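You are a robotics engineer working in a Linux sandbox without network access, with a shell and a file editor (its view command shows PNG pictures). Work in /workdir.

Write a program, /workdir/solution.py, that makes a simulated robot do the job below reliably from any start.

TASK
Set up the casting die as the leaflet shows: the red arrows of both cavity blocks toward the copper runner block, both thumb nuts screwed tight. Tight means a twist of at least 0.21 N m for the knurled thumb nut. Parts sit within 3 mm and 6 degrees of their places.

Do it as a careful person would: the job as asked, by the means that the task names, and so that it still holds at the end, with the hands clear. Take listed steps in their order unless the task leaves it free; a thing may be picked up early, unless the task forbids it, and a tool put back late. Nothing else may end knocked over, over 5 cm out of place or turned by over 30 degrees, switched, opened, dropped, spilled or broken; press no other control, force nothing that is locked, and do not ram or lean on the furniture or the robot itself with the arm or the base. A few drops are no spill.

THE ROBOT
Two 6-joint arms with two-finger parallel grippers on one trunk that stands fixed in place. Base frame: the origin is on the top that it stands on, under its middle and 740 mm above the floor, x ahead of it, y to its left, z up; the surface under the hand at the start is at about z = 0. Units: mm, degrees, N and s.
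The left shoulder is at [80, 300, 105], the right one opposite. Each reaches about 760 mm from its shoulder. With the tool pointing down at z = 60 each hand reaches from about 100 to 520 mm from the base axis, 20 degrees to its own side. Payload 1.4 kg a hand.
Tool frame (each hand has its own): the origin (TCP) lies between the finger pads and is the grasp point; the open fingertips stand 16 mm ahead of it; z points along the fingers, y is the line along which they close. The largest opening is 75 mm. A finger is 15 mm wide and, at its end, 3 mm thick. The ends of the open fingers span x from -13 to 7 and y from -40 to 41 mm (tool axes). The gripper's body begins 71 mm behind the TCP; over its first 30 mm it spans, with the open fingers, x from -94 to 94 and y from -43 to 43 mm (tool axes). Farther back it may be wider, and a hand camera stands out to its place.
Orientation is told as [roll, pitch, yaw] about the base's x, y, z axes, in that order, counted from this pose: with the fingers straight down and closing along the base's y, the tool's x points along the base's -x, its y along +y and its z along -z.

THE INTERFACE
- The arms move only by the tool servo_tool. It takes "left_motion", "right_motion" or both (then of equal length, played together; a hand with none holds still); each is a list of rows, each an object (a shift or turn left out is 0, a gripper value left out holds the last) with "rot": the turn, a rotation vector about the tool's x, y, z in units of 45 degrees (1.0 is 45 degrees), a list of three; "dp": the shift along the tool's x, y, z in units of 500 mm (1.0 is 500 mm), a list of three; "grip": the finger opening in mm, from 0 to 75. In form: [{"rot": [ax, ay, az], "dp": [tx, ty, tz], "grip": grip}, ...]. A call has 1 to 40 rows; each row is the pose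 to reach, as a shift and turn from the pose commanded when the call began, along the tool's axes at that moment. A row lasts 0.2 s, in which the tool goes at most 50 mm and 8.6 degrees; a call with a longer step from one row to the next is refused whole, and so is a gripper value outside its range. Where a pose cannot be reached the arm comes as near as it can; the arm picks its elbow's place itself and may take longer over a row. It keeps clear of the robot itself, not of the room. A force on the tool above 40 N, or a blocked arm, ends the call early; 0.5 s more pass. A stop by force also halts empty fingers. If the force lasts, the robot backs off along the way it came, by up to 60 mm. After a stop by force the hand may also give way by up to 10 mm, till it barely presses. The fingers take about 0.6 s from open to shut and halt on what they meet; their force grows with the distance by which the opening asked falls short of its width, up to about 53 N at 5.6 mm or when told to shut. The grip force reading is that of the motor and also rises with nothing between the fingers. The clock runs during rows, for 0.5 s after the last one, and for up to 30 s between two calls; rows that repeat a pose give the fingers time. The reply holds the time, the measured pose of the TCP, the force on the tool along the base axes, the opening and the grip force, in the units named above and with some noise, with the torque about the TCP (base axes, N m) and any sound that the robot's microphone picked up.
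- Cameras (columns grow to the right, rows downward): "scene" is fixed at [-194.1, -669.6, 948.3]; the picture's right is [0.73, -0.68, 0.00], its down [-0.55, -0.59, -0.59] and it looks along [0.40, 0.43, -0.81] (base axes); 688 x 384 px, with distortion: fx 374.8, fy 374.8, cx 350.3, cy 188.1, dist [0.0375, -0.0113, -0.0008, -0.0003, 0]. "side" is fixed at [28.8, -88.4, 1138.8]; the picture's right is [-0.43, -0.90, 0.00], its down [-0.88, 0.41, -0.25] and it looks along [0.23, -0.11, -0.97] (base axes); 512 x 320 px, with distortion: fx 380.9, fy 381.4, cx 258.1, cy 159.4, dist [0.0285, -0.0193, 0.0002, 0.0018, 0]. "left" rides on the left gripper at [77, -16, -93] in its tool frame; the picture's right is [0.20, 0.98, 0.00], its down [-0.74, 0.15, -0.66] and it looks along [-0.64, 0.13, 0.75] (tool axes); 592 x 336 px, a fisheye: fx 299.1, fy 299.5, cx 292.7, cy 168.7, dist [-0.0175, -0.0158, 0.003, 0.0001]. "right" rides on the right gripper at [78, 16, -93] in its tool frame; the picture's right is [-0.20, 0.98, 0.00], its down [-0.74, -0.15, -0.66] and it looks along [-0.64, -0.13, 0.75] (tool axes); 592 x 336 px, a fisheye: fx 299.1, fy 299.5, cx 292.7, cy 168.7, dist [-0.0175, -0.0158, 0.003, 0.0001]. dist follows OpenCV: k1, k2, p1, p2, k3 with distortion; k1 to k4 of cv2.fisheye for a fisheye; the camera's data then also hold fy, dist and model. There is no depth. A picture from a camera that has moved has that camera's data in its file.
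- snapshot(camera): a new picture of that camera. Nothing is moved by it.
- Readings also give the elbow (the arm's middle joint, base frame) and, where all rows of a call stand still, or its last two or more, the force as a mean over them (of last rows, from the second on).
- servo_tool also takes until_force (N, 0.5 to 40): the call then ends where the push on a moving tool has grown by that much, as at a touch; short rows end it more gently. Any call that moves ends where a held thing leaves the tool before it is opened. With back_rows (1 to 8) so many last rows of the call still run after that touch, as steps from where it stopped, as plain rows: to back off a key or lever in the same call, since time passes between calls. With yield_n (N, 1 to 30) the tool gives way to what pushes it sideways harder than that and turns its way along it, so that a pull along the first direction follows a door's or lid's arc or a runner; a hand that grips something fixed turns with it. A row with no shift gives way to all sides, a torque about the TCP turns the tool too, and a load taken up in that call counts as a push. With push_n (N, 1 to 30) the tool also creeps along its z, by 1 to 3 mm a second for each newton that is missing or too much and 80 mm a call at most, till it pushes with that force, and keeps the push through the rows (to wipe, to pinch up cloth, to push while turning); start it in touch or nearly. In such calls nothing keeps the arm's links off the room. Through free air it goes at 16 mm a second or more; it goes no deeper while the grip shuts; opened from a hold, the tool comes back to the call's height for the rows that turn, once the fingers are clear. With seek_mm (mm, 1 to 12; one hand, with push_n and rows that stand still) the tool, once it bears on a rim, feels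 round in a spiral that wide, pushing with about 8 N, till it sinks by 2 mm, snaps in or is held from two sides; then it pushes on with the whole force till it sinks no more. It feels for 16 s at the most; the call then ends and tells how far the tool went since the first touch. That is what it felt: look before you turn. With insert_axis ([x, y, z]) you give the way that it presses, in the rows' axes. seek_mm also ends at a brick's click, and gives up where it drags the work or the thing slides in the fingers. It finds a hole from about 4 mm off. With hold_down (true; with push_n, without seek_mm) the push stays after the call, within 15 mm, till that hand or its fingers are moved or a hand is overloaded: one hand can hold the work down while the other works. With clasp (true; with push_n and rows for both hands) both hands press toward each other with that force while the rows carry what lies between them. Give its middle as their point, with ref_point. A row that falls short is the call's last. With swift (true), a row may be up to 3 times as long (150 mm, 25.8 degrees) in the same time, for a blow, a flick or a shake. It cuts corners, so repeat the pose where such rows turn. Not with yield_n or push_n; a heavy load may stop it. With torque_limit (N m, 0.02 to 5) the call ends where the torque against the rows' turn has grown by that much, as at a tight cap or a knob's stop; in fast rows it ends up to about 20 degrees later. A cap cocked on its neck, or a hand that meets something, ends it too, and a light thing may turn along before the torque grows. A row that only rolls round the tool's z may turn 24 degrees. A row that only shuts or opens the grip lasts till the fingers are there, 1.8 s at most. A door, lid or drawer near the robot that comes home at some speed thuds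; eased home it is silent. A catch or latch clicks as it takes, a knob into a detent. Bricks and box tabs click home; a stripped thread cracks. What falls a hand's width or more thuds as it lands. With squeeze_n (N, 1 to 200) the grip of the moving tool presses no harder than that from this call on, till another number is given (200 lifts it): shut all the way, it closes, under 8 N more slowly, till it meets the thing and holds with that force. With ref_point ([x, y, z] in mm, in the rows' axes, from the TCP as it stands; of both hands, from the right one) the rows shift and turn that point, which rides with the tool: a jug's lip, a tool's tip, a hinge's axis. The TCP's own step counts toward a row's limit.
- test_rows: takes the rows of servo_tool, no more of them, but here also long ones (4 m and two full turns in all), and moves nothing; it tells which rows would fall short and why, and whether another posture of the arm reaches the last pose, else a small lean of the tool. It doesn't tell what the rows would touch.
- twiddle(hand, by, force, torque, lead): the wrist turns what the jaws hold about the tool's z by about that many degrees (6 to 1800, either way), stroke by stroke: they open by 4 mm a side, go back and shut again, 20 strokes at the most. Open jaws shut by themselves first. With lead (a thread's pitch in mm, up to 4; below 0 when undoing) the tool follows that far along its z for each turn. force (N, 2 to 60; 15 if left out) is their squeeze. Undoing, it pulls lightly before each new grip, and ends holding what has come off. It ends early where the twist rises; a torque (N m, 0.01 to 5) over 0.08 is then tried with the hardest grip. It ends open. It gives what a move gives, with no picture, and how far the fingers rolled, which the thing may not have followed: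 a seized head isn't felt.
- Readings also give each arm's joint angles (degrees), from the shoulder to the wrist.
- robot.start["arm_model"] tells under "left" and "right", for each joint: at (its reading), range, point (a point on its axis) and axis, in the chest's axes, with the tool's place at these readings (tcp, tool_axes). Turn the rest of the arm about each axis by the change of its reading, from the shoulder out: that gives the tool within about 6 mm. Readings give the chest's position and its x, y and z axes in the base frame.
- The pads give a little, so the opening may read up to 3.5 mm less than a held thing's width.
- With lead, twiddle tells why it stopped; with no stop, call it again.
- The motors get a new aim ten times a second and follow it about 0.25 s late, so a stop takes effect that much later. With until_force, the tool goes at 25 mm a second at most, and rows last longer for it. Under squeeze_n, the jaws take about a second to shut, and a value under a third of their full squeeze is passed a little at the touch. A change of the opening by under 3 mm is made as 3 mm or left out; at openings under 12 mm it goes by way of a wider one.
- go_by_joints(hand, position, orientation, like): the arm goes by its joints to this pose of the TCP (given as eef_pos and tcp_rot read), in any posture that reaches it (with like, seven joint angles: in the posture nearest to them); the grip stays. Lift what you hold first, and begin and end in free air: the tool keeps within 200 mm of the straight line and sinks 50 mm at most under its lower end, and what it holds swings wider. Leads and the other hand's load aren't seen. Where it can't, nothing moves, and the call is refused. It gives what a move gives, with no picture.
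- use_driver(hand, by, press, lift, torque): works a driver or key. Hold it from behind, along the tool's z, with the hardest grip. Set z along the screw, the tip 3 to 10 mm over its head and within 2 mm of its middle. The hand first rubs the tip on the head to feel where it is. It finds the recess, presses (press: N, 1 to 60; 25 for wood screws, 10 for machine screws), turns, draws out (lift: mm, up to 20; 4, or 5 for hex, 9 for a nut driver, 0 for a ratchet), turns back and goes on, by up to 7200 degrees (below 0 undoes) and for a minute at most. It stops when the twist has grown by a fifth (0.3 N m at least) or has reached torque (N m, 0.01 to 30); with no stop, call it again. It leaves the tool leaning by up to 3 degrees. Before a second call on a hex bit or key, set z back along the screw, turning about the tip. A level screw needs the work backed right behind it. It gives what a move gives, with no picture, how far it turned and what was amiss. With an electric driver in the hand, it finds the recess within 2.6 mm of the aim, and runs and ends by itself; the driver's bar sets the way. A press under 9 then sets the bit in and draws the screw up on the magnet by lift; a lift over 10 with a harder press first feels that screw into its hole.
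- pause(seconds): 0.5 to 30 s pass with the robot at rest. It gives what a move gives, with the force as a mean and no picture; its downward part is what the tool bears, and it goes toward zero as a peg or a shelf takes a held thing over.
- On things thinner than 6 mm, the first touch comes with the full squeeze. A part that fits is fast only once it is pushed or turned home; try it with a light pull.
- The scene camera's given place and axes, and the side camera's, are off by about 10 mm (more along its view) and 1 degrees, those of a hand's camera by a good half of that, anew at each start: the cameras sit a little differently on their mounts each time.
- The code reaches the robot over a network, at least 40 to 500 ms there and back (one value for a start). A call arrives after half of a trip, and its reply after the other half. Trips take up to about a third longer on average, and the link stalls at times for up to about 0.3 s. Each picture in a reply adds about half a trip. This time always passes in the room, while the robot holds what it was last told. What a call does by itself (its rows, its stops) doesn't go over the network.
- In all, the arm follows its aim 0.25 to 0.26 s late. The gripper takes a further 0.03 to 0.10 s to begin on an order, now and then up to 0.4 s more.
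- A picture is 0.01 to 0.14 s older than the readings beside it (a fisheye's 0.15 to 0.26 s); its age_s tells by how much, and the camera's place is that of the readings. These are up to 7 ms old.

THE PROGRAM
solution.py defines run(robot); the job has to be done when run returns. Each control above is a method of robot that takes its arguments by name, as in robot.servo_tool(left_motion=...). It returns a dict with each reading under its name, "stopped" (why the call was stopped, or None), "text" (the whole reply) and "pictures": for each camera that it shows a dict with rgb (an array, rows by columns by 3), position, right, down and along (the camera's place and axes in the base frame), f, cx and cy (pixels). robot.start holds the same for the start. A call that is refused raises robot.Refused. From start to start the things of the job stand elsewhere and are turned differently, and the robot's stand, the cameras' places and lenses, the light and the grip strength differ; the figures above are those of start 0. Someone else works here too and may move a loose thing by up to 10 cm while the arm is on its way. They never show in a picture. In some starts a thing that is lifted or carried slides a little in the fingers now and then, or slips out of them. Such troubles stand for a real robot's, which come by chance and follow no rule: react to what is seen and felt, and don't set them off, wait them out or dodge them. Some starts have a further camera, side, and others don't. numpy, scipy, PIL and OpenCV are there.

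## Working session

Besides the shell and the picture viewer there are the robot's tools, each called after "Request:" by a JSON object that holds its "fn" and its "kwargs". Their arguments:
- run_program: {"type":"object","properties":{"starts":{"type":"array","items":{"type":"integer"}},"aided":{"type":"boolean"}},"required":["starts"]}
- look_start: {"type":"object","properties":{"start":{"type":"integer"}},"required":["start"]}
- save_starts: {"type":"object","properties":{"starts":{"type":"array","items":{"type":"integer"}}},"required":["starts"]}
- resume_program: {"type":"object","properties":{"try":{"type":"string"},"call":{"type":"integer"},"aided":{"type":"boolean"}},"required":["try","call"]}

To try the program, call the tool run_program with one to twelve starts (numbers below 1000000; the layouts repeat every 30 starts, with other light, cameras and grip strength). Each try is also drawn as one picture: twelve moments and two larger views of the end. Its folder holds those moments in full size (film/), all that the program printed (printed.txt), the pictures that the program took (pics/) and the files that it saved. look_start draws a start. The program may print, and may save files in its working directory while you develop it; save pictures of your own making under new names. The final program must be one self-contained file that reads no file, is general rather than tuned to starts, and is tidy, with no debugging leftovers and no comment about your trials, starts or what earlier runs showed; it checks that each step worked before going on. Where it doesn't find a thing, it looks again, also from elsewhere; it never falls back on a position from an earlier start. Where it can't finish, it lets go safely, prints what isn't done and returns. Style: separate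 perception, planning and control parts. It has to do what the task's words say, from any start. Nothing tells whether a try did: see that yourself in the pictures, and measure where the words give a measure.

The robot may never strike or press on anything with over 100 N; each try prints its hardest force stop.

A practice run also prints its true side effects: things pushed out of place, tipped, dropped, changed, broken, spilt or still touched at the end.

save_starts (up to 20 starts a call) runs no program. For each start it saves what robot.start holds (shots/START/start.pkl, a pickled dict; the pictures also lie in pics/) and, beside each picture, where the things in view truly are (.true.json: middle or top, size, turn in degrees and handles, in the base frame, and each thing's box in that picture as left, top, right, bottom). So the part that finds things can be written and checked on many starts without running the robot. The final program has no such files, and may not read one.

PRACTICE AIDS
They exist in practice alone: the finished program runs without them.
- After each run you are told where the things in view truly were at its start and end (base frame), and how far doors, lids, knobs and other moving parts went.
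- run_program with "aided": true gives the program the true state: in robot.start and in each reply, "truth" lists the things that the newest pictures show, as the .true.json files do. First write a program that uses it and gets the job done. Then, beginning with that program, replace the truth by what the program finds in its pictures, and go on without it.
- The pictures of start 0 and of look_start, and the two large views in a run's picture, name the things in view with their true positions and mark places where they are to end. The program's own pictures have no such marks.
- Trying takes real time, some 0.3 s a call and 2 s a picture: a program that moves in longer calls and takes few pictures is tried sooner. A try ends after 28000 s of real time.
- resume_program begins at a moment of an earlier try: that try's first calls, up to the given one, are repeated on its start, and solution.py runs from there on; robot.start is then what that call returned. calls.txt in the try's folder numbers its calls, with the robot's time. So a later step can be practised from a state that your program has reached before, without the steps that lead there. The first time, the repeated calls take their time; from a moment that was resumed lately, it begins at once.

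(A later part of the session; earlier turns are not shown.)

```bash
cd /workdir && ls && ls runs | tail -5 && wc -l solution.py && cat dev/x12.py && free -m
```

```text
__pycache__
build.py
bundle0.py
dev
e1.py
e2.py
e3.py
e4.py
e5.py
e6.py
e7.py
ed.py
geo0.py
kin0.py
lib0.py
lib1.py
lint.py
pics
res.sh
runs
shots
sol.py
solution.py
src
src_042
src_043
src_045
src_047
src_048
src_049
src_050
src_pre_planner
start0
t1.py
t10.py
t11.py
t12.py
t13.py
t14.py
t15.py
t16.py
t17.py
t18.py
t19.py
t2.py
t20.out
t20.py
t21.py
t22.py
t23.py
t24.py
t25.py
t26.py
t27.py
t28.py
t29.py
t3.py
t30.py
t31.py
t32.py
t33.py
t34.py
t35.py
t36.py
t37.py
t38.py
t39.py
t4.py
t40.py
t41.py
t42.py
t43.py
t44.py
t45.py
t46.py
t47.py
t48.py
t49.py
t5.py
t50.py
t51.py
t52.py
t53.py
t54.py
t55.py
t56.py
t57.py
t58.py
t59.py
t6.py
t60.py
t61.out
t61.py
t62.py
t63.py
t64.py
t65.py
t66.py
t67.py
t68.py
t69.py
t7.py
t70.py
t71.py
t72.py
t73.py
t74.py
t75.py
t76.py
t77.py
t78.py
t79.py
t8.py
t80.out
t80.py
t81.py
t82.out
t82.py
t83.py
t84.py
t85.py
t86.py
t87.py
t88.py
t89.py
t9.py
t90.py
t91.py
t92.py
t93.py
t94.py
t95.py
t96.py
t_list.py
tl.py
tools_montage.py
v
vis0.py
050_start1007
050_start1008
050_start1009
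050_start1010
050_start1011
3368 solution.py
# practice only: lets go of some blocks over the edge of a big thing, to try the recovery
_PLAIN=[[320.6, 279.5, 214.1], [322.3, 278.7, 210.1]]
_plan={};_rng=[None]
def _lean(hand):
    st=_R[0].start
    if any(length(np.array(st['pictures']['left']['position'])-p)<.2 for p in _PLAIN): return
    if not _plan:
        rng=_rng[0]=np.random.default_rng(int(abs(st['left_eef_pos'][0]*10+st['right_eef_pos'][1]*1000+st['left_eef_pos'][2]*100000)))
        for k in (COPPER,CAVITY,CORE,COVER): _plan[k.name]=rng.random()<(.4 if k is COPPER else .8)
    rng,W,body=_rng[0],hand.world,hand.load;kind=body.kind
    if not _plan.get(kind.name): return
    for _ in range(400):
        other=W.of_kind([BOLSTER,BOLSTER,PLATE,STAND][rng.integers(4)])[0];size=other.kind.size
        spot=apply(W.pose(other),(rng.uniform(-.45,.45)*size[0],rng.choice((1,-1))*(size[1]/2+rng.uniform(.05,.3)*min(kind.size[:2])),size[2]+8))
        goal=flat(*spot[:2],rng.uniform(0,360),spot[2])
        js=[W.solve(hand.side,hand.holding(shift(z=h)@goal),None,margin=6) for h in (40,0)]
        if any(j is None for j in js) or hand.arm.near_itself(js[1]): continue
        if min(Space(W,hand.bench,hand.side).room(js[1],hand.arm.gap+8,hand.carried))<5: continue
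        _plan[kind.name]=False
        hand.fly(js[0]);hand.ease(hand.holding(goal),stride=4,fading=2)
        L(_n(),'DROP',kind.name,other.kind.name,_fl(W.middle(body)));print('DROP',kind.name,other.kind.name)
        hand.arm.grip(hand.arm.gap+8);hand.arm.play([hand.arm.aim]*3);hand.load=None;hand.arm.bear(0.0);hand.sync()
        raise Trouble('forced drop',body)
_wrap(Hand,'take',lambda s,r,m:_lean(s))
def _work(s):
    for seats in s.world.steps[:4]: s.persist(s.fill,seats)
Job.work=_work
Job.undone=lambda s:[seat.kind.name for seats in s.world.steps[:4] for seat in seats if not seat.body] or ['-']
               total        used        free      shared  buff/cache   available
Mem:            3984         416        2818          13        1031        3568
Swap:              0           0           0
```

Request:
{"fn": "run_program", "kwargs": {"starts": [1004,1010,210,211,212,213,214,215,216,217]}}

```text
start 1004: the program ran to its end; ended at 906 s after 932 calls; force stops 0; side effects: none; picture: runs/051_start1004/film.png
truly, at the start (base frame, mm): copper runner block middle [188.0, -126.0, 19.0], turned 148.0 degrees; cavity block middle [90.0, 90.0, 10.0], turned 117.0 degrees; slot core middle [467.0, -283.0, 10.0], turned 67.0 degrees; cover block middle [210.0, 22.0, 6.0], turned 107.0 degrees; thick washer middle [212.0, -53.0, 6.0], turned -11.0 degrees; cavity block middle [272.0, -478.0, 10.0], turned 36.0 degrees; slot core middle [430.0, -454.0, 10.0], turned -145.0 degrees; cover block middle [450.0, -747.0, 6.0], turned 165.0 degrees; thick washer middle [204.0, -474.0, 6.0], turned 179.0 degrees; guide pillar middle [245.0, -665.0, 35.0], turned -90.0 degrees; guide pillar middle [295.0, -665.0, 35.0], turned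 -90.0 degrees; clamp plate middle [393.0, -239.0, 6.0], turned -97.0 degrees; sprue bush middle [120.0, -566.0, 14.0], turned 11.0 degrees; pouring cone middle [268.0, -595.0, 18.0], turned -159.0 degrees; knurled thumb nut middle [343.0, 42.0, 7.0], turned 147.0 degrees; knurled thumb nut middle [111.0, -533.0, 7.0], turned 69.0 degrees
truly, at the end (base frame, mm): copper runner block middle [285.0, -260.0, 29.0], turned 90.0 degrees; cavity block middle [285.0, -309.0, 26.0], turned 90.0 degrees; slot core middle [284.0, -309.0, 38.0], turned 90.0 degrees; cover block middle [285.0, -210.0, 42.0], turned 90.0 degrees; thick washer middle [212.0, -53.0, 6.0], turned -11.0 degrees; cavity block middle [285.0, -211.0, 26.0], turned -90.0 degrees; slot core middle [285.0, -210.0, 38.0], turned -90.0 degrees; cover block middle [285.0, -309.0, 42.0], turned -90.0 degrees; thick washer middle [204.0, -474.0, 6.0], turned 179.0 degrees; guide pillar middle [245.0, -665.0, 35.0], turned -90.0 degrees; guide pillar middle [296.0, -666.0, 35.0], turned -86.0 degrees; clamp plate middle [393.0, -239.0, 6.0], turned -97.0 degrees; sprue bush middle [120.0, -566.0, 14.0], turned 11.0 degrees; pouring cone middle [268.0, -595.0, 18.0], turned -159.0 degrees; knurled thumb nut middle [343.0, 42.0, 7.0], turned 147.0 degrees; knurled thumb nut middle [111.0, -533.0, 7.0], turned 69.0 degrees
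Trouble: the cover block slipped out of the hand
  at 792
Not done: -
cpu 51 calls 932

start 1010: the program ran to its end; ended at 1156 s after 1042 calls; force stops 0; side effects: none; picture: runs/051_start1010/film.png
truly, at the start (base frame, mm): copper runner block middle [260.0, 644.0, 19.0], turned -127.0 degrees; cavity block middle [375.0, 577.0, 10.0], turned 48.0 degrees; slot core middle [44.0, 488.0, 10.0], turned 171.0 degrees; cover block middle [205.0, 499.0, 6.0], turned 97.0 degrees; thick washer middle [329.0, 419.0, 6.0], turned 105.0 degrees; cavity block middle [265.0, 17.0, 10.0], turned -2.0 degrees; slot core middle [138.0, 82.0, 10.0], turned -46.0 degrees; cover block middle [477.0, -31.0, 6.0], turned -48.0 degrees; thick washer middle [343.0, -69.0, 6.0], turned -145.0 degrees; guide pillar middle [296.0, -185.0, 35.0], turned -93.0 degrees; guide pillar middle [346.0, -188.0, 35.0], turned -93.0 degrees; clamp plate middle [392.0, 292.0, 6.0], turned 88.0 degrees; sprue bush middle [423.0, 91.0, 12.0], turned -149.0 degrees; pouring cone middle [183.0, -7.0, 18.0], turned -146.0 degrees; knurled thumb nut middle [425.0, 670.0, 7.0], turned 31.0 degrees; knurled thumb nut middle [357.0, 21.0, 7.0], turned -118.0 degrees
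truly, at the end (base frame, mm): copper runner block middle [285.0, 240.0, 29.0], turned 90.0 degrees; cavity block middle [285.0, 289.0, 26.0], turned -90.0 degrees; slot core middle [285.0, 289.0, 38.0], turned 90.0 degrees; cover block middle [284.0, 190.0, 42.0], turned -90.0 degrees; thick washer middle [329.0, 419.0, 6.0], turned 105.0 degrees; cavity block middle [285.0, 191.0, 26.0], turned 90.0 degrees; slot core middle [284.0, 191.0, 38.0], turned -90.0 degrees; cover block middle [285.0, 290.0, 42.0], turned -90.0 degrees; thick washer middle [343.0, -69.0, 6.0], turned -145.0 degrees; guide pillar middle [296.0, -185.0, 35.0], turned -93.0 degrees; guide pillar middle [346.0, -188.0, 35.0], turned -93.0 degrees; clamp plate middle [392.0, 292.0, 6.0], turned 88.0 degrees; sprue bush middle [423.0, 91.0, 12.0], turned -149.0 degrees; pouring cone middle [183.0, -7.0, 18.0], turned -146.0 degrees; knurled thumb nut middle [425.0, 670.0, 7.0], turned 31.0 degrees; knurled thumb nut middle [357.0, 21.0, 7.0], turned -118.0 degrees
Trouble: the cavity block isn't where it was
  at 384
Trouble: the cavity block isn't where it was
  at 404
Not done: -
cpu 55 calls 1042

start 210: the program ran to its end; ended at 1904 s after 2457 calls; force stops 0; side effects: none; picture: runs/051_start210/film.png
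truly, at the start (base frame, mm): copper runner block middle [453.0, 148.0, 19.0], turned -128.0 degrees; cavity block middle [116.0, 35.0, 10.0], turned -134.0 degrees; slot core middle [176.0, -165.0, 10.0], turned 108.0 degrees; cover block middle [289.0, 75.0, 6.0], turned -130.0 degrees; thick washer middle [132.0, 109.0, 6.0], turned -5.0 degrees; cavity block middle [335.0, -363.0, 10.0], turned -98.0 degrees; slot core middle [179.0, -675.0, 10.0], turned 140.0 degrees; cover block middle [181.0, -315.0, 6.0], turned -87.0 degrees; thick washer middle [227.0, -579.0, 6.0], turned 31.0 degrees; clamp plate middle [435.0, -146.0, 6.0], turned -87.0 degrees; sprue bush middle [484.0, -377.0, 12.0], turned -4.0 degrees; pouring cone middle [387.0, -278.0, 18.0], turned 3.0 degrees; knurled thumb nut middle [122.0, -53.0, 7.0], turned 122.0 degrees; knurled thumb nut middle [293.0, -552.0, 7.0], turned -122.0 degrees; die bolster middle [285.0, -160.0, 45.0], turned -90.0 degrees; aluminium ingot middle [590.0, 328.0, 14.0], turned 5.0 degrees
truly, at the end (base frame, mm): copper runner block middle [285.0, -160.0, 29.0], turned 90.0 degrees; cavity block middle [285.0, -111.0, 26.0], turned -90.0 degrees; slot core middle [285.0, -209.0, 38.0], turned -90.0 degrees; cover block middle [285.0, -209.0, 42.0], turned 90.0 degrees; thick washer middle [132.0, 109.0, 6.0], turned -5.0 degrees; cavity block middle [285.0, -209.0, 26.0], turned 90.0 degrees; slot core middle [285.0, -111.0, 38.0], turned -89.0 degrees; cover block middle [285.0, -111.0, 42.0], turned 91.0 degrees; thick washer middle [227.0, -579.0, 6.0], turned 31.0 degrees; guide pillar middle [125.0, -462.0, 35.0], turned -89.0 degrees; guide pillar middle [174.0, -462.0, 35.0], turned -89.0 degrees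; clamp plate middle [434.0, -146.0, 6.0], turned -87.0 degrees; sprue bush middle [484.0, -377.0, 12.0], turned -4.0 degrees; pouring cone middle [387.0, -278.0, 18.0], turned 3.0 degrees; knurled thumb nut middle [122.0, -53.0, 7.0], turned 122.0 degrees; knurled thumb nut middle [293.0, -552.0, 7.0], turned -122.0 degrees
DROP cavity block bolster
Trouble: forced drop
  at 862
DROP slot core bolster
Trouble: forced drop
  at 1241
DROP cover block clamp plate
Trouble: forced drop
  at 2137
Not done: -
cpu 113 calls 2457

start 211: the program ran to its end; ended at 1612 s after 1366 calls; force stops 0; side effects: none; picture: runs/051_start211/film.png
truly, at the start (base frame, mm): copper runner block middle [484.0, 273.0, 19.0], turned 47.0 degrees; cavity block middle [136.0, 31.0, 10.0], turned 99.0 degrees; slot core middle [241.0, 356.0, 10.0], turned -88.0 degrees; cover block middle [133.0, -86.0, 6.0], turned -136.0 degrees; thick washer middle [289.0, 301.0, 6.0], turned 78.0 degrees; cavity block middle [274.0, -348.0, 10.0], turned -77.0 degrees; slot core middle [454.0, -184.0, 10.0], turned -73.0 degrees; cover block middle [152.0, -213.0, 6.0], turned 54.0 degrees; thick washer middle [378.0, -294.0, 6.0], turned -66.0 degrees; guide pillar middle [265.0, -440.0, 35.0], turned -114.0 degrees; guide pillar middle [311.0, -460.0, 35.0], turned -114.0 degrees; clamp plate middle [422.0, 65.0, 6.0], turned 81.0 degrees; sprue bush middle [367.0, -144.0, 12.0], turned 50.0 degrees; pouring cone middle [451.0, -330.0, 18.0], turned 121.0 degrees; knurled thumb nut middle [191.0, 121.0, 7.0], turned -100.0 degrees; knurled thumb nut middle [151.0, -487.0, 7.0], turned 11.0 degrees
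truly, at the end (base frame, mm): copper runner block middle [285.0, -60.0, 29.0], turned 90.0 degrees; cavity block middle [285.0, -11.0, 26.0], turned -90.0 degrees; slot core middle [285.0, -11.0, 38.0], turned -90.0 degrees; cover block middle [133.0, -86.0, 6.0], turned -136.0 degrees; thick washer middle [289.0, 301.0, 6.0], turned 78.0 degrees; cavity block middle [285.0, -109.0, 26.0], turned 90.0 degrees; slot core middle [351.0, -139.0, 8.0], turned -104.0 degrees; cover block middle [152.0, -213.0, 6.0], turned 54.0 degrees; thick washer middle [378.0, -294.0, 6.0], turned -66.0 degrees; guide pillar middle [265.0, -440.0, 35.0], turned -114.0 degrees; guide pillar middle [311.0, -460.0, 35.0], turned -114.0 degrees; clamp plate middle [422.0, 65.0, 6.0], turned 81.0 degrees; sprue bush middle [378.0, -146.0, 12.0], turned 47.0 degrees; pouring cone middle [451.0, -330.0, 18.0], turned 121.0 degrees; knurled thumb nut middle [191.0, 121.0, 7.0], turned -100.0 degrees; knurled thumb nut middle [151.0, -487.0, 7.0], turned 11.0 degrees
DROP copper runner block clamp plate
Trouble: forced drop
  at 99
DROP cavity block pin stand
Trouble: forced drop
  at 467
DROP slot core bolster
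Trouble: forced drop
  at 1060
Stopped: no slot core is found
Not done: slot core, cover block, cover block
cpu 124 calls 1366

start 212: the program ran to its end; ended at 1598 s after 1763 calls; force stops 0; side effects: none; picture: runs/051_start212/film.png
truly, at the start (base frame, mm): copper runner block middle [504.0, 234.0, 19.0], turned 27.0 degrees; cavity block middle [284.0, 311.0, 10.0], turned -145.0 degrees; slot core middle [273.0, 43.0, 10.0], turned -86.0 degrees; cover block middle [94.0, -143.0, 6.0], turned -32.0 degrees; thick washer middle [227.0, 155.0, 6.0], turned 12.0 degrees; cavity block middle [322.0, -389.0, 10.0], turned -95.0 degrees; slot core middle [473.0, -343.0, 10.0], turned 92.0 degrees; cover block middle [435.0, -472.0, 6.0], turned -61.0 degrees; thick washer middle [370.0, -167.0, 6.0], turned -124.0 degrees; guide pillar middle [165.0, -594.0, 35.0], turned -64.0 degrees; guide pillar middle [210.0, -572.0, 35.0], turned -64.0 degrees; clamp plate middle [460.0, -124.0, 6.0], turned -90.0 degrees; sprue bush middle [494.0, -445.0, 12.0], turned -123.0 degrees; pouring cone middle [163.0, -428.0, 18.0], turned 131.0 degrees; knurled thumb nut middle [377.0, 128.0, 7.0], turned -141.0 degrees; knurled thumb nut middle [207.0, -213.0, 7.0], turned 171.0 degrees
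truly, at the end (base frame, mm): copper runner block middle [285.0, -160.0, 29.0], turned -90.0 degrees; cavity block middle [285.0, -111.0, 26.0], turned -90.0 degrees; slot core middle [284.0, -110.0, 38.0], turned -90.0 degrees; cover block middle [284.0, -209.0, 42.0], turned 90.0 degrees; thick washer middle [227.0, 155.0, 6.0], turned 12.0 degrees; cavity block middle [285.0, -209.0, 26.0], turned 90.0 degrees; slot core middle [284.0, -209.0, 38.0], turned 90.0 degrees; cover block middle [284.0, -110.0, 42.0], turned 90.0 degrees; thick washer middle [365.0, -170.0, 6.0], turned -127.0 degrees; guide pillar middle [165.0, -594.0, 35.0], turned -64.0 degrees; guide pillar middle [210.0, -572.0, 35.0], turned -64.0 degrees; clamp plate middle [460.0, -124.0, 6.0], turned -90.0 degrees; sprue bush middle [494.0, -445.0, 12.0], turned -123.0 degrees; pouring cone middle [163.0, -428.0, 18.0], turned 131.0 degrees; knurled thumb nut middle [377.0, 128.0, 7.0], turned -141.0 degrees; knurled thumb nut middle [207.0, -213.0, 7.0], turned 171.0 degrees
DROP cavity block clamp plate
Trouble: forced drop
  at 665
DROP cover block pin stand
Trouble: forced drop
  at 1543
Trouble: the right arm fell short of a pose
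  at 1565
Not done: -
cpu 80 calls 1763

start 213: the program ran to its end; ended at 1992 s after 1946 calls; force stops 0; side effects: none; picture: runs/051_start213/film.png
truly, at the start (base frame, mm): copper runner block middle [229.0, 85.0, 19.0], turned -97.0 degrees; cavity block middle [334.0, 72.0, 10.0], turned -138.0 degrees; slot core middle [530.0, 162.0, 10.0], turned -121.0 degrees; cover block middle [92.0, -125.0, 6.0], turned 41.0 degrees; thick washer middle [416.0, 24.0, 6.0], turned -97.0 degrees; cavity block middle [250.0, -441.0, 10.0], turned 172.0 degrees; slot core middle [251.0, -697.0, 10.0], turned -87.0 degrees; cover block middle [183.0, -237.0, 6.0], turned -110.0 degrees; thick washer middle [328.0, -406.0, 6.0], turned 5.0 degrees; guide pillar middle [128.0, -566.0, 35.0], turned -107.0 degrees; guide pillar middle [175.0, -581.0, 35.0], turned -107.0 degrees; clamp plate middle [464.0, -191.0, 6.0], turned -88.0 degrees; sprue bush middle [230.0, -653.0, 14.0], turned -17.0 degrees; pouring cone middle [189.0, -538.0, 19.0], turned 144.0 degrees; knurled thumb nut middle [198.0, 7.0, 7.0], turned 73.0 degrees; knurled thumb nut middle [368.0, -544.0, 7.0], turned 139.0 degrees
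truly, at the end (base frame, mm): copper runner block middle [285.0, -160.0, 29.0], turned 90.0 degrees; cavity block middle [285.0, -110.0, 26.0], turned -90.0 degrees; slot core middle [284.0, -110.0, 38.0], turned 90.0 degrees; cover block middle [284.0, -210.0, 42.0], turned -89.0 degrees; thick washer middle [416.0, 24.0, 6.0], turned -97.0 degrees; cavity block middle [285.0, -210.0, 26.0], turned 90.0 degrees; slot core middle [284.0, -209.0, 38.0], turned 90.0 degrees; cover block middle [284.0, -110.0, 42.0], turned -90.0 degrees; thick washer middle [328.0, -406.0, 6.0], turned 5.0 degrees; guide pillar middle [128.0, -566.0, 35.0], turned -108.0 degrees; guide pillar middle [175.0, -581.0, 35.0], turned -108.0 degrees; clamp plate middle [464.0, -191.0, 6.0], turned -88.0 degrees; sprue bush middle [230.0, -653.0, 14.0], turned -17.0 degrees; pouring cone middle [189.0, -538.0, 18.0], turned 144.0 degrees; knurled thumb nut middle [198.0, 7.0, 7.0], turned 73.0 degrees; knurled thumb nut middle [368.0, -544.0, 7.0], turned 139.0 degrees
Trouble: the cavity block isn't where it was
  at 407
DROP slot core clamp plate
Trouble: forced drop
  at 645
Trouble: the slot core slipped out of the hand
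  at 1423
DROP cover block pin stand
Trouble: forced drop
  at 1773
Trouble: the cover block slipped out of the hand
  at 1893
Not done: -
cpu 89 calls 1946

start 214: the program ran to its end; ended at 2036 s after 2209 calls; force stops 0; side effects: none; picture: runs/051_start214/film.png
truly, at the start (base frame, mm): copper runner block middle [188.0, 178.0, 19.0], turned -38.0 degrees; cavity block middle [324.0, 128.0, 10.0], turned 73.0 degrees; slot core middle [190.0, -60.0, 10.0], turned 144.0 degrees; cover block middle [242.0, 32.0, 6.0], turned -173.0 degrees; thick washer middle [166.0, 41.0, 6.0], turned 162.0 degrees; cavity block middle [393.0, -682.0, 10.0], turned 142.0 degrees; slot core middle [110.0, -154.0, 10.0], turned 140.0 degrees; cover block middle [143.0, -434.0, 6.0], turned -133.0 degrees; thick washer middle [111.0, -558.0, 6.0], turned 93.0 degrees; guide pillar middle [232.0, -567.0, 35.0], turned -91.0 degrees; guide pillar middle [282.0, -567.0, 35.0], turned -91.0 degrees; clamp plate middle [436.0, -173.0, 6.0], turned -88.0 degrees; sprue bush middle [395.0, -518.0, 12.0], turned 0.0 degrees; pouring cone middle [464.0, -279.0, 30.0], turned -109.0 degrees; knurled thumb nut middle [365.0, -199.0, 7.0], turned 173.0 degrees; knurled thumb nut middle [427.0, -403.0, 7.0], turned -70.0 degrees
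truly, at the end (base frame, mm): copper runner block middle [285.0, -160.0, 29.0], turned 90.0 degrees; cavity block middle [285.0, -209.0, 26.0], turned 90.0 degrees; slot core middle [285.0, -209.0, 38.0], turned 90.0 degrees; cover block middle [284.0, -111.0, 42.0], turned -90.0 degrees; thick washer middle [166.0, 41.0, 6.0], turned 162.0 degrees; cavity block middle [285.0, -111.0, 26.0], turned -90.0 degrees; slot core middle [285.0, -111.0, 38.0], turned 90.0 degrees; cover block middle [285.0, -209.0, 42.0], turned 90.0 degrees; thick washer middle [111.0, -558.0, 6.0], turned 93.0 degrees; guide pillar middle [232.0, -567.0, 35.0], turned -90.0 degrees; guide pillar middle [282.0, -566.0, 35.0], turned -90.0 degrees; clamp plate middle [436.0, -173.0, 6.0], turned -88.0 degrees; sprue bush middle [396.0, -517.0, 12.0], turned -1.0 degrees; pouring cone middle [464.0, -279.0, 30.0], turned -109.0 degrees; knurled thumb nut middle [365.0, -199.0, 7.0], turned 173.0 degrees; knurled thumb nut middle [427.0, -403.0, 7.0], turned -70.0 degrees
DROP copper runner block bolster
Trouble: forced drop
  at 295
DROP cavity block pin stand
Trouble: forced drop
  at 731
DROP slot core pin stand
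Trouble: forced drop
  at 1363
DROP cover block clamp plate
Trouble: forced drop
  at 2094
Not done: -
cpu 126 calls 2209

start 215: the program ran to its end; ended at 1771 s after 1734 calls; force stops 0; side effects: none; picture: runs/051_start215/film.png
truly, at the start (base frame, mm): copper runner block middle [428.0, 117.0, 19.0], turned 116.0 degrees; cavity block middle [179.0, 68.0, 10.0], turned 162.0 degrees; slot core middle [159.0, -185.0, 10.0], turned 132.0 degrees; cover block middle [125.0, -95.0, 6.0], turned -10.0 degrees; thick washer middle [381.0, 4.0, 6.0], turned 153.0 degrees; cavity block middle [345.0, -487.0, 10.0], turned -38.0 degrees; slot core middle [430.0, -505.0, 10.0], turned 73.0 degrees; cover block middle [215.0, -773.0, 6.0], turned -61.0 degrees; thick washer middle [144.0, -387.0, 6.0], turned 106.0 degrees; guide pillar middle [245.0, -665.0, 35.0], turned -90.0 degrees; guide pillar middle [295.0, -665.0, 35.0], turned -90.0 degrees; clamp plate middle [413.0, -231.0, 6.0], turned -84.0 degrees; sprue bush middle [392.0, -739.0, 12.0], turned 68.0 degrees; pouring cone middle [143.0, -579.0, 18.0], turned -57.0 degrees; knurled thumb nut middle [251.0, -69.0, 7.0], turned -111.0 degrees; knurled thumb nut middle [124.0, -505.0, 7.0], turned -23.0 degrees
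truly, at the end (base frame, mm): copper runner block middle [285.0, -260.0, 29.0], turned -90.0 degrees; cavity block middle [285.0, -211.0, 26.0], turned -90.0 degrees; slot core middle [284.0, -310.0, 38.0], turned -90.0 degrees; cover block middle [284.0, -310.0, 42.0], turned -90.0 degrees; thick washer middle [381.0, 4.0, 6.0], turned 153.0 degrees; cavity block middle [285.0, -310.0, 26.0], turned 90.0 degrees; slot core middle [285.0, -211.0, 38.0], turned -90.0 degrees; cover block middle [285.0, -211.0, 42.0], turned 90.0 degrees; thick washer middle [144.0, -387.0, 6.0], turned 106.0 degrees; guide pillar middle [245.0, -665.0, 35.0], turned -90.0 degrees; guide pillar middle [295.0, -665.0, 35.0], turned -90.0 degrees; clamp plate middle [413.0, -230.0, 6.0], turned -84.0 degrees; sprue bush middle [392.0, -739.0, 12.0], turned 68.0 degrees; pouring cone middle [143.0, -579.0, 18.0], turned -57.0 degrees; knurled thumb nut middle [251.0, -69.0, 7.0], turned -111.0 degrees; knurled thumb nut middle [124.0, -505.0, 7.0], turned -23.0 degrees
DROP copper runner block clamp plate
Trouble: forced drop
  at 279
DROP cavity block clamp plate
Trouble: forced drop
  at 752
DROP slot core clamp plate
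Trouble: forced drop
  at 1091
DROP cover block bolster
Trouble: forced drop
  at 1517
Not done: -
cpu 104 calls 1734

start 216: the program ran to its end; ended at 1691 s after 1621 calls; force stops 0; side effects: none; picture: runs/051_start216/film.png
truly, at the start (base frame, mm): copper runner block middle [344.0, 334.0, 19.0], turned -2.0 degrees; cavity block middle [143.0, 120.0, 10.0], turned 85.0 degrees; slot core middle [547.0, 302.0, 10.0], turned 1.0 degrees; cover block middle [186.0, 244.0, 6.0], turned 108.0 degrees; thick washer middle [325.0, 449.0, 6.0], turned -119.0 degrees; cavity block middle [437.0, -224.0, 10.0], turned -39.0 degrees; slot core middle [185.0, -40.0, 10.0], turned -36.0 degrees; cover block middle [261.0, -173.0, 6.0], turned -28.0 degrees; thick washer middle [354.0, -217.0, 6.0], turned 162.0 degrees; guide pillar middle [222.0, -409.0, 35.0], turned -86.0 degrees; guide pillar middle [272.0, -405.0, 35.0], turned -86.0 degrees; clamp plate middle [428.0, 95.0, 6.0], turned -107.0 degrees; sprue bush middle [503.0, -334.0, 12.0], turned -23.0 degrees; pouring cone middle [404.0, -26.0, 30.0], turned -164.0 degrees; knurled thumb nut middle [408.0, 282.0, 7.0], turned 128.0 degrees; knurled thumb nut middle [155.0, -228.0, 7.0], turned -177.0 degrees
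truly, at the end (base frame, mm): copper runner block middle [285.0, 40.0, 29.0], turned -90.0 degrees; cavity block middle [285.0, -10.0, 26.0], turned 90.0 degrees; slot core middle [285.0, 89.0, 38.0], turned -90.0 degrees; cover block middle [284.0, 88.0, 42.0], turned 90.0 degrees; thick washer middle [325.0, 449.0, 6.0], turned -119.0 degrees; cavity block middle [285.0, 89.0, 26.0], turned -90.0 degrees; slot core middle [284.0, -10.0, 38.0], turned -90.0 degrees; cover block middle [285.0, -10.0, 42.0], turned -89.0 degrees; thick washer middle [354.0, -217.0, 6.0], turned 162.0 degrees; guide pillar middle [222.0, -409.0, 35.0], turned -85.0 degrees; guide pillar middle [272.0, -405.0, 35.0], turned -85.0 degrees; clamp plate middle [428.0, 95.0, 6.0], turned -107.0 degrees; sprue bush middle [503.0, -334.0, 12.0], turned -23.0 degrees; pouring cone middle [404.0, -26.0, 30.0], turned -164.0 degrees; knurled thumb nut middle [408.0, 282.0, 7.0], turned 128.0 degrees; knurled thumb nut middle [155.0, -228.0, 7.0], turned -177.0 degrees
DROP cavity block pin stand
Trouble: forced drop
  at 240
Trouble: the cavity block isn't where it was
  at 326
DROP slot core pin stand
Trouble: forced drop
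  at 899
DROP cover block pin stand
Trouble: forced drop
  at 1285
Not done: -
cpu 97 calls 1621

start 217: the program ran to its end; ended at 1707 s after 2143 calls; force stops 0; side effects: none; picture: runs/051_start217/film.png
truly, at the start (base frame, mm): copper runner block middle [466.0, 620.0, 19.0], turned -101.0 degrees; cavity block middle [235.0, 670.0, 10.0], turned 12.0 degrees; slot core middle [143.0, 542.0, 10.0], turned 34.0 degrees; cover block middle [384.0, 433.0, 6.0], turned -11.0 degrees; thick washer middle [122.0, 399.0, 6.0], turned 163.0 degrees; cavity block middle [349.0, 41.0, 10.0], turned -178.0 degrees; slot core middle [102.0, 102.0, 10.0], turned -88.0 degrees; cover block middle [377.0, -216.0, 6.0], turned -135.0 degrees; thick washer middle [144.0, -257.0, 6.0], turned 21.0 degrees; guide pillar middle [232.0, -35.0, 35.0], turned -89.0 degrees; guide pillar middle [282.0, -35.0, 35.0], turned -89.0 degrees; clamp plate middle [412.0, 250.0, 6.0], turned -97.0 degrees; sprue bush middle [458.0, -85.0, 12.0], turned 95.0 degrees; pouring cone middle [145.0, -146.0, 18.0], turned 76.0 degrees; knurled thumb nut middle [349.0, 589.0, 7.0], turned 85.0 degrees; knurled thumb nut middle [212.0, -105.0, 7.0], turned -151.0 degrees
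truly, at the end (base frame, mm): copper runner block middle [285.0, 240.0, 29.0], turned 90.0 degrees; cavity block middle [285.0, 190.0, 26.0], turned 90.0 degrees; slot core middle [285.0, 289.0, 38.0], turned -90.0 degrees; cover block middle [285.0, 289.0, 42.0], turned -90.0 degrees; thick washer middle [122.0, 399.0, 6.0], turned 163.0 degrees; cavity block middle [285.0, 289.0, 26.0], turned -90.0 degrees; slot core middle [285.0, 190.0, 38.0], turned -90.0 degrees; cover block middle [285.0, 190.0, 42.0], turned -90.0 degrees; thick washer middle [144.0, -257.0, 6.0], turned 21.0 degrees; guide pillar middle [232.0, -35.0, 35.0], turned -89.0 degrees; guide pillar middle [282.0, -35.0, 35.0], turned -89.0 degrees; clamp plate middle [413.0, 250.0, 6.0], turned -97.0 degrees; sprue bush middle [458.0, -85.0, 12.0], turned 95.0 degrees; pouring cone middle [145.0, -146.0, 18.0], turned 76.0 degrees; knurled thumb nut middle [349.0, 589.0, 7.0], turned 85.0 degrees; knurled thumb nut middle [212.0, -105.0, 7.0], turned -151.0 degrees
Trouble: the copper runner block isn't where it was
  at 346
DROP cavity block bolster
Trouble: forced drop
  at 582
Trouble: the left hand doesn't get to the cavity block
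  at 735
DROP cover block clamp plate
Trouble: forced drop
  at 792
Trouble: no way is found to take the cavity block to its place
  at 799
DROP slot core bolster
Trouble: forced drop
  at 1535
Not done: -
cpu 114 calls 2143
```

```bash
cd /workdir && ls runs/051_start211 | head -50 && tail -25 runs/051_start211/trace.txt | cut -c1-220
```

```text
calls.txt
ck_105.pkl
ck_1198.pkl
ck_1242.pkl
ck_166.pkl
ck_274.pkl
ck_473.pkl
ck_509.pkl
ck_565.pkl
ck_82.pkl
ck_853.pkl
ck_905.pkl
ck_look1048.pkl
ck_look1050.pkl
ck_look1052.pkl
ck_look1054.pkl
ck_look1214.pkl
ck_look1217.pkl
ck_look1220.pkl
ck_look1228.pkl
ck_look1233.pkl
ck_look1238.pkl
ck_look1242.pkl
ck_look141.pkl
ck_look144.pkl
ck_look147.pkl
ck_look152.pkl
ck_look160.pkl
ck_look236.pkl
ck_look239.pkl
ck_look242.pkl
ck_look247.pkl
ck_look254.pkl
ck_look257.pkl
ck_look260.pkl
ck_look270.pkl
ck_look274.pkl
ck_look447.pkl
ck_look450.pkl
ck_look453.pkl
ck_look456.pkl
ck_look479.pkl
ck_look482.pkl
ck_look485.pkl
ck_look495.pkl
ck_look499.pkl
ck_look505.pkl
ck_look509.pkl
ck_look548.pkl
ck_look550.pkl
  1074 READ 3 True []
  1093 READ 9 True []
  1110 READ 8 True [('slot core', '[354.4 -136.0 9.7]', 5)]
  1117 READ 3 True []
  1157 READ 13 True []
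  1198 READ 13 True []
1209 TAKE slot core left pitch 0 tilt 0  cost 10.7 8.1 seat [244.9 355.8 0.1]
  1214 look 2 / 2 0.74/1.00   gap 57.7 w 0.0
  1217 look 2 / 2 0.68/1.00   gap 57.7 w 0.0
  1220 look 1 / 1 0.71/1.00   gap 57.7 w 0.0
  1228 look 8 / 8 0.87/0.70 0.65/0.56  [-0.6 -0.6 38.0 0.5 -0.3 -1.0] gap 36.7 w 0.9
  1233 look 8 / 8 0.84/0.70 0.66/0.49  [-2.0 1.2 17.1 9.7 3.8 0.1] gap 36.7 w 1.1
    1234 stage [-1.3 1.8 7.4 10.2 3.6 0.1] [2.2 -3.0 0.7]
    1235 stage [0.9 -1.1 4.1 9.7 3.8 0.2] [0.8 0.1 0.7]
    1236 stage [-0.0 0.3 0.5 0.7 0.7 0.2] [0.6 -0.1 0.3]
    1237 stage [-0.4 1.4 0.1 0.5 0.1 0.0] [0.8 -1.1 3.6]
  1238 look 8 / 8 0.79/0.54 0.64/0.52  [-0.2 0.1 0.2 -0.1 -0.1 -0.2] gap 36.7 w 1.1
  attempt True [4.0 -10.0]
  1242 look 8 / 8 0.72/0.84  [-0.2 -0.2 0.0 0.0 0.0 179.9] gap 46.4 w 0.0
  1248 READ 3 False []
  1264 READ 8 False [('slot core', '[355.2 -138.9 7.7]', 90)]
  1271 READ 3 False []
  1289 READ 9 False []
  1327 READ 13 False []
  1365 READ 13 False []
```

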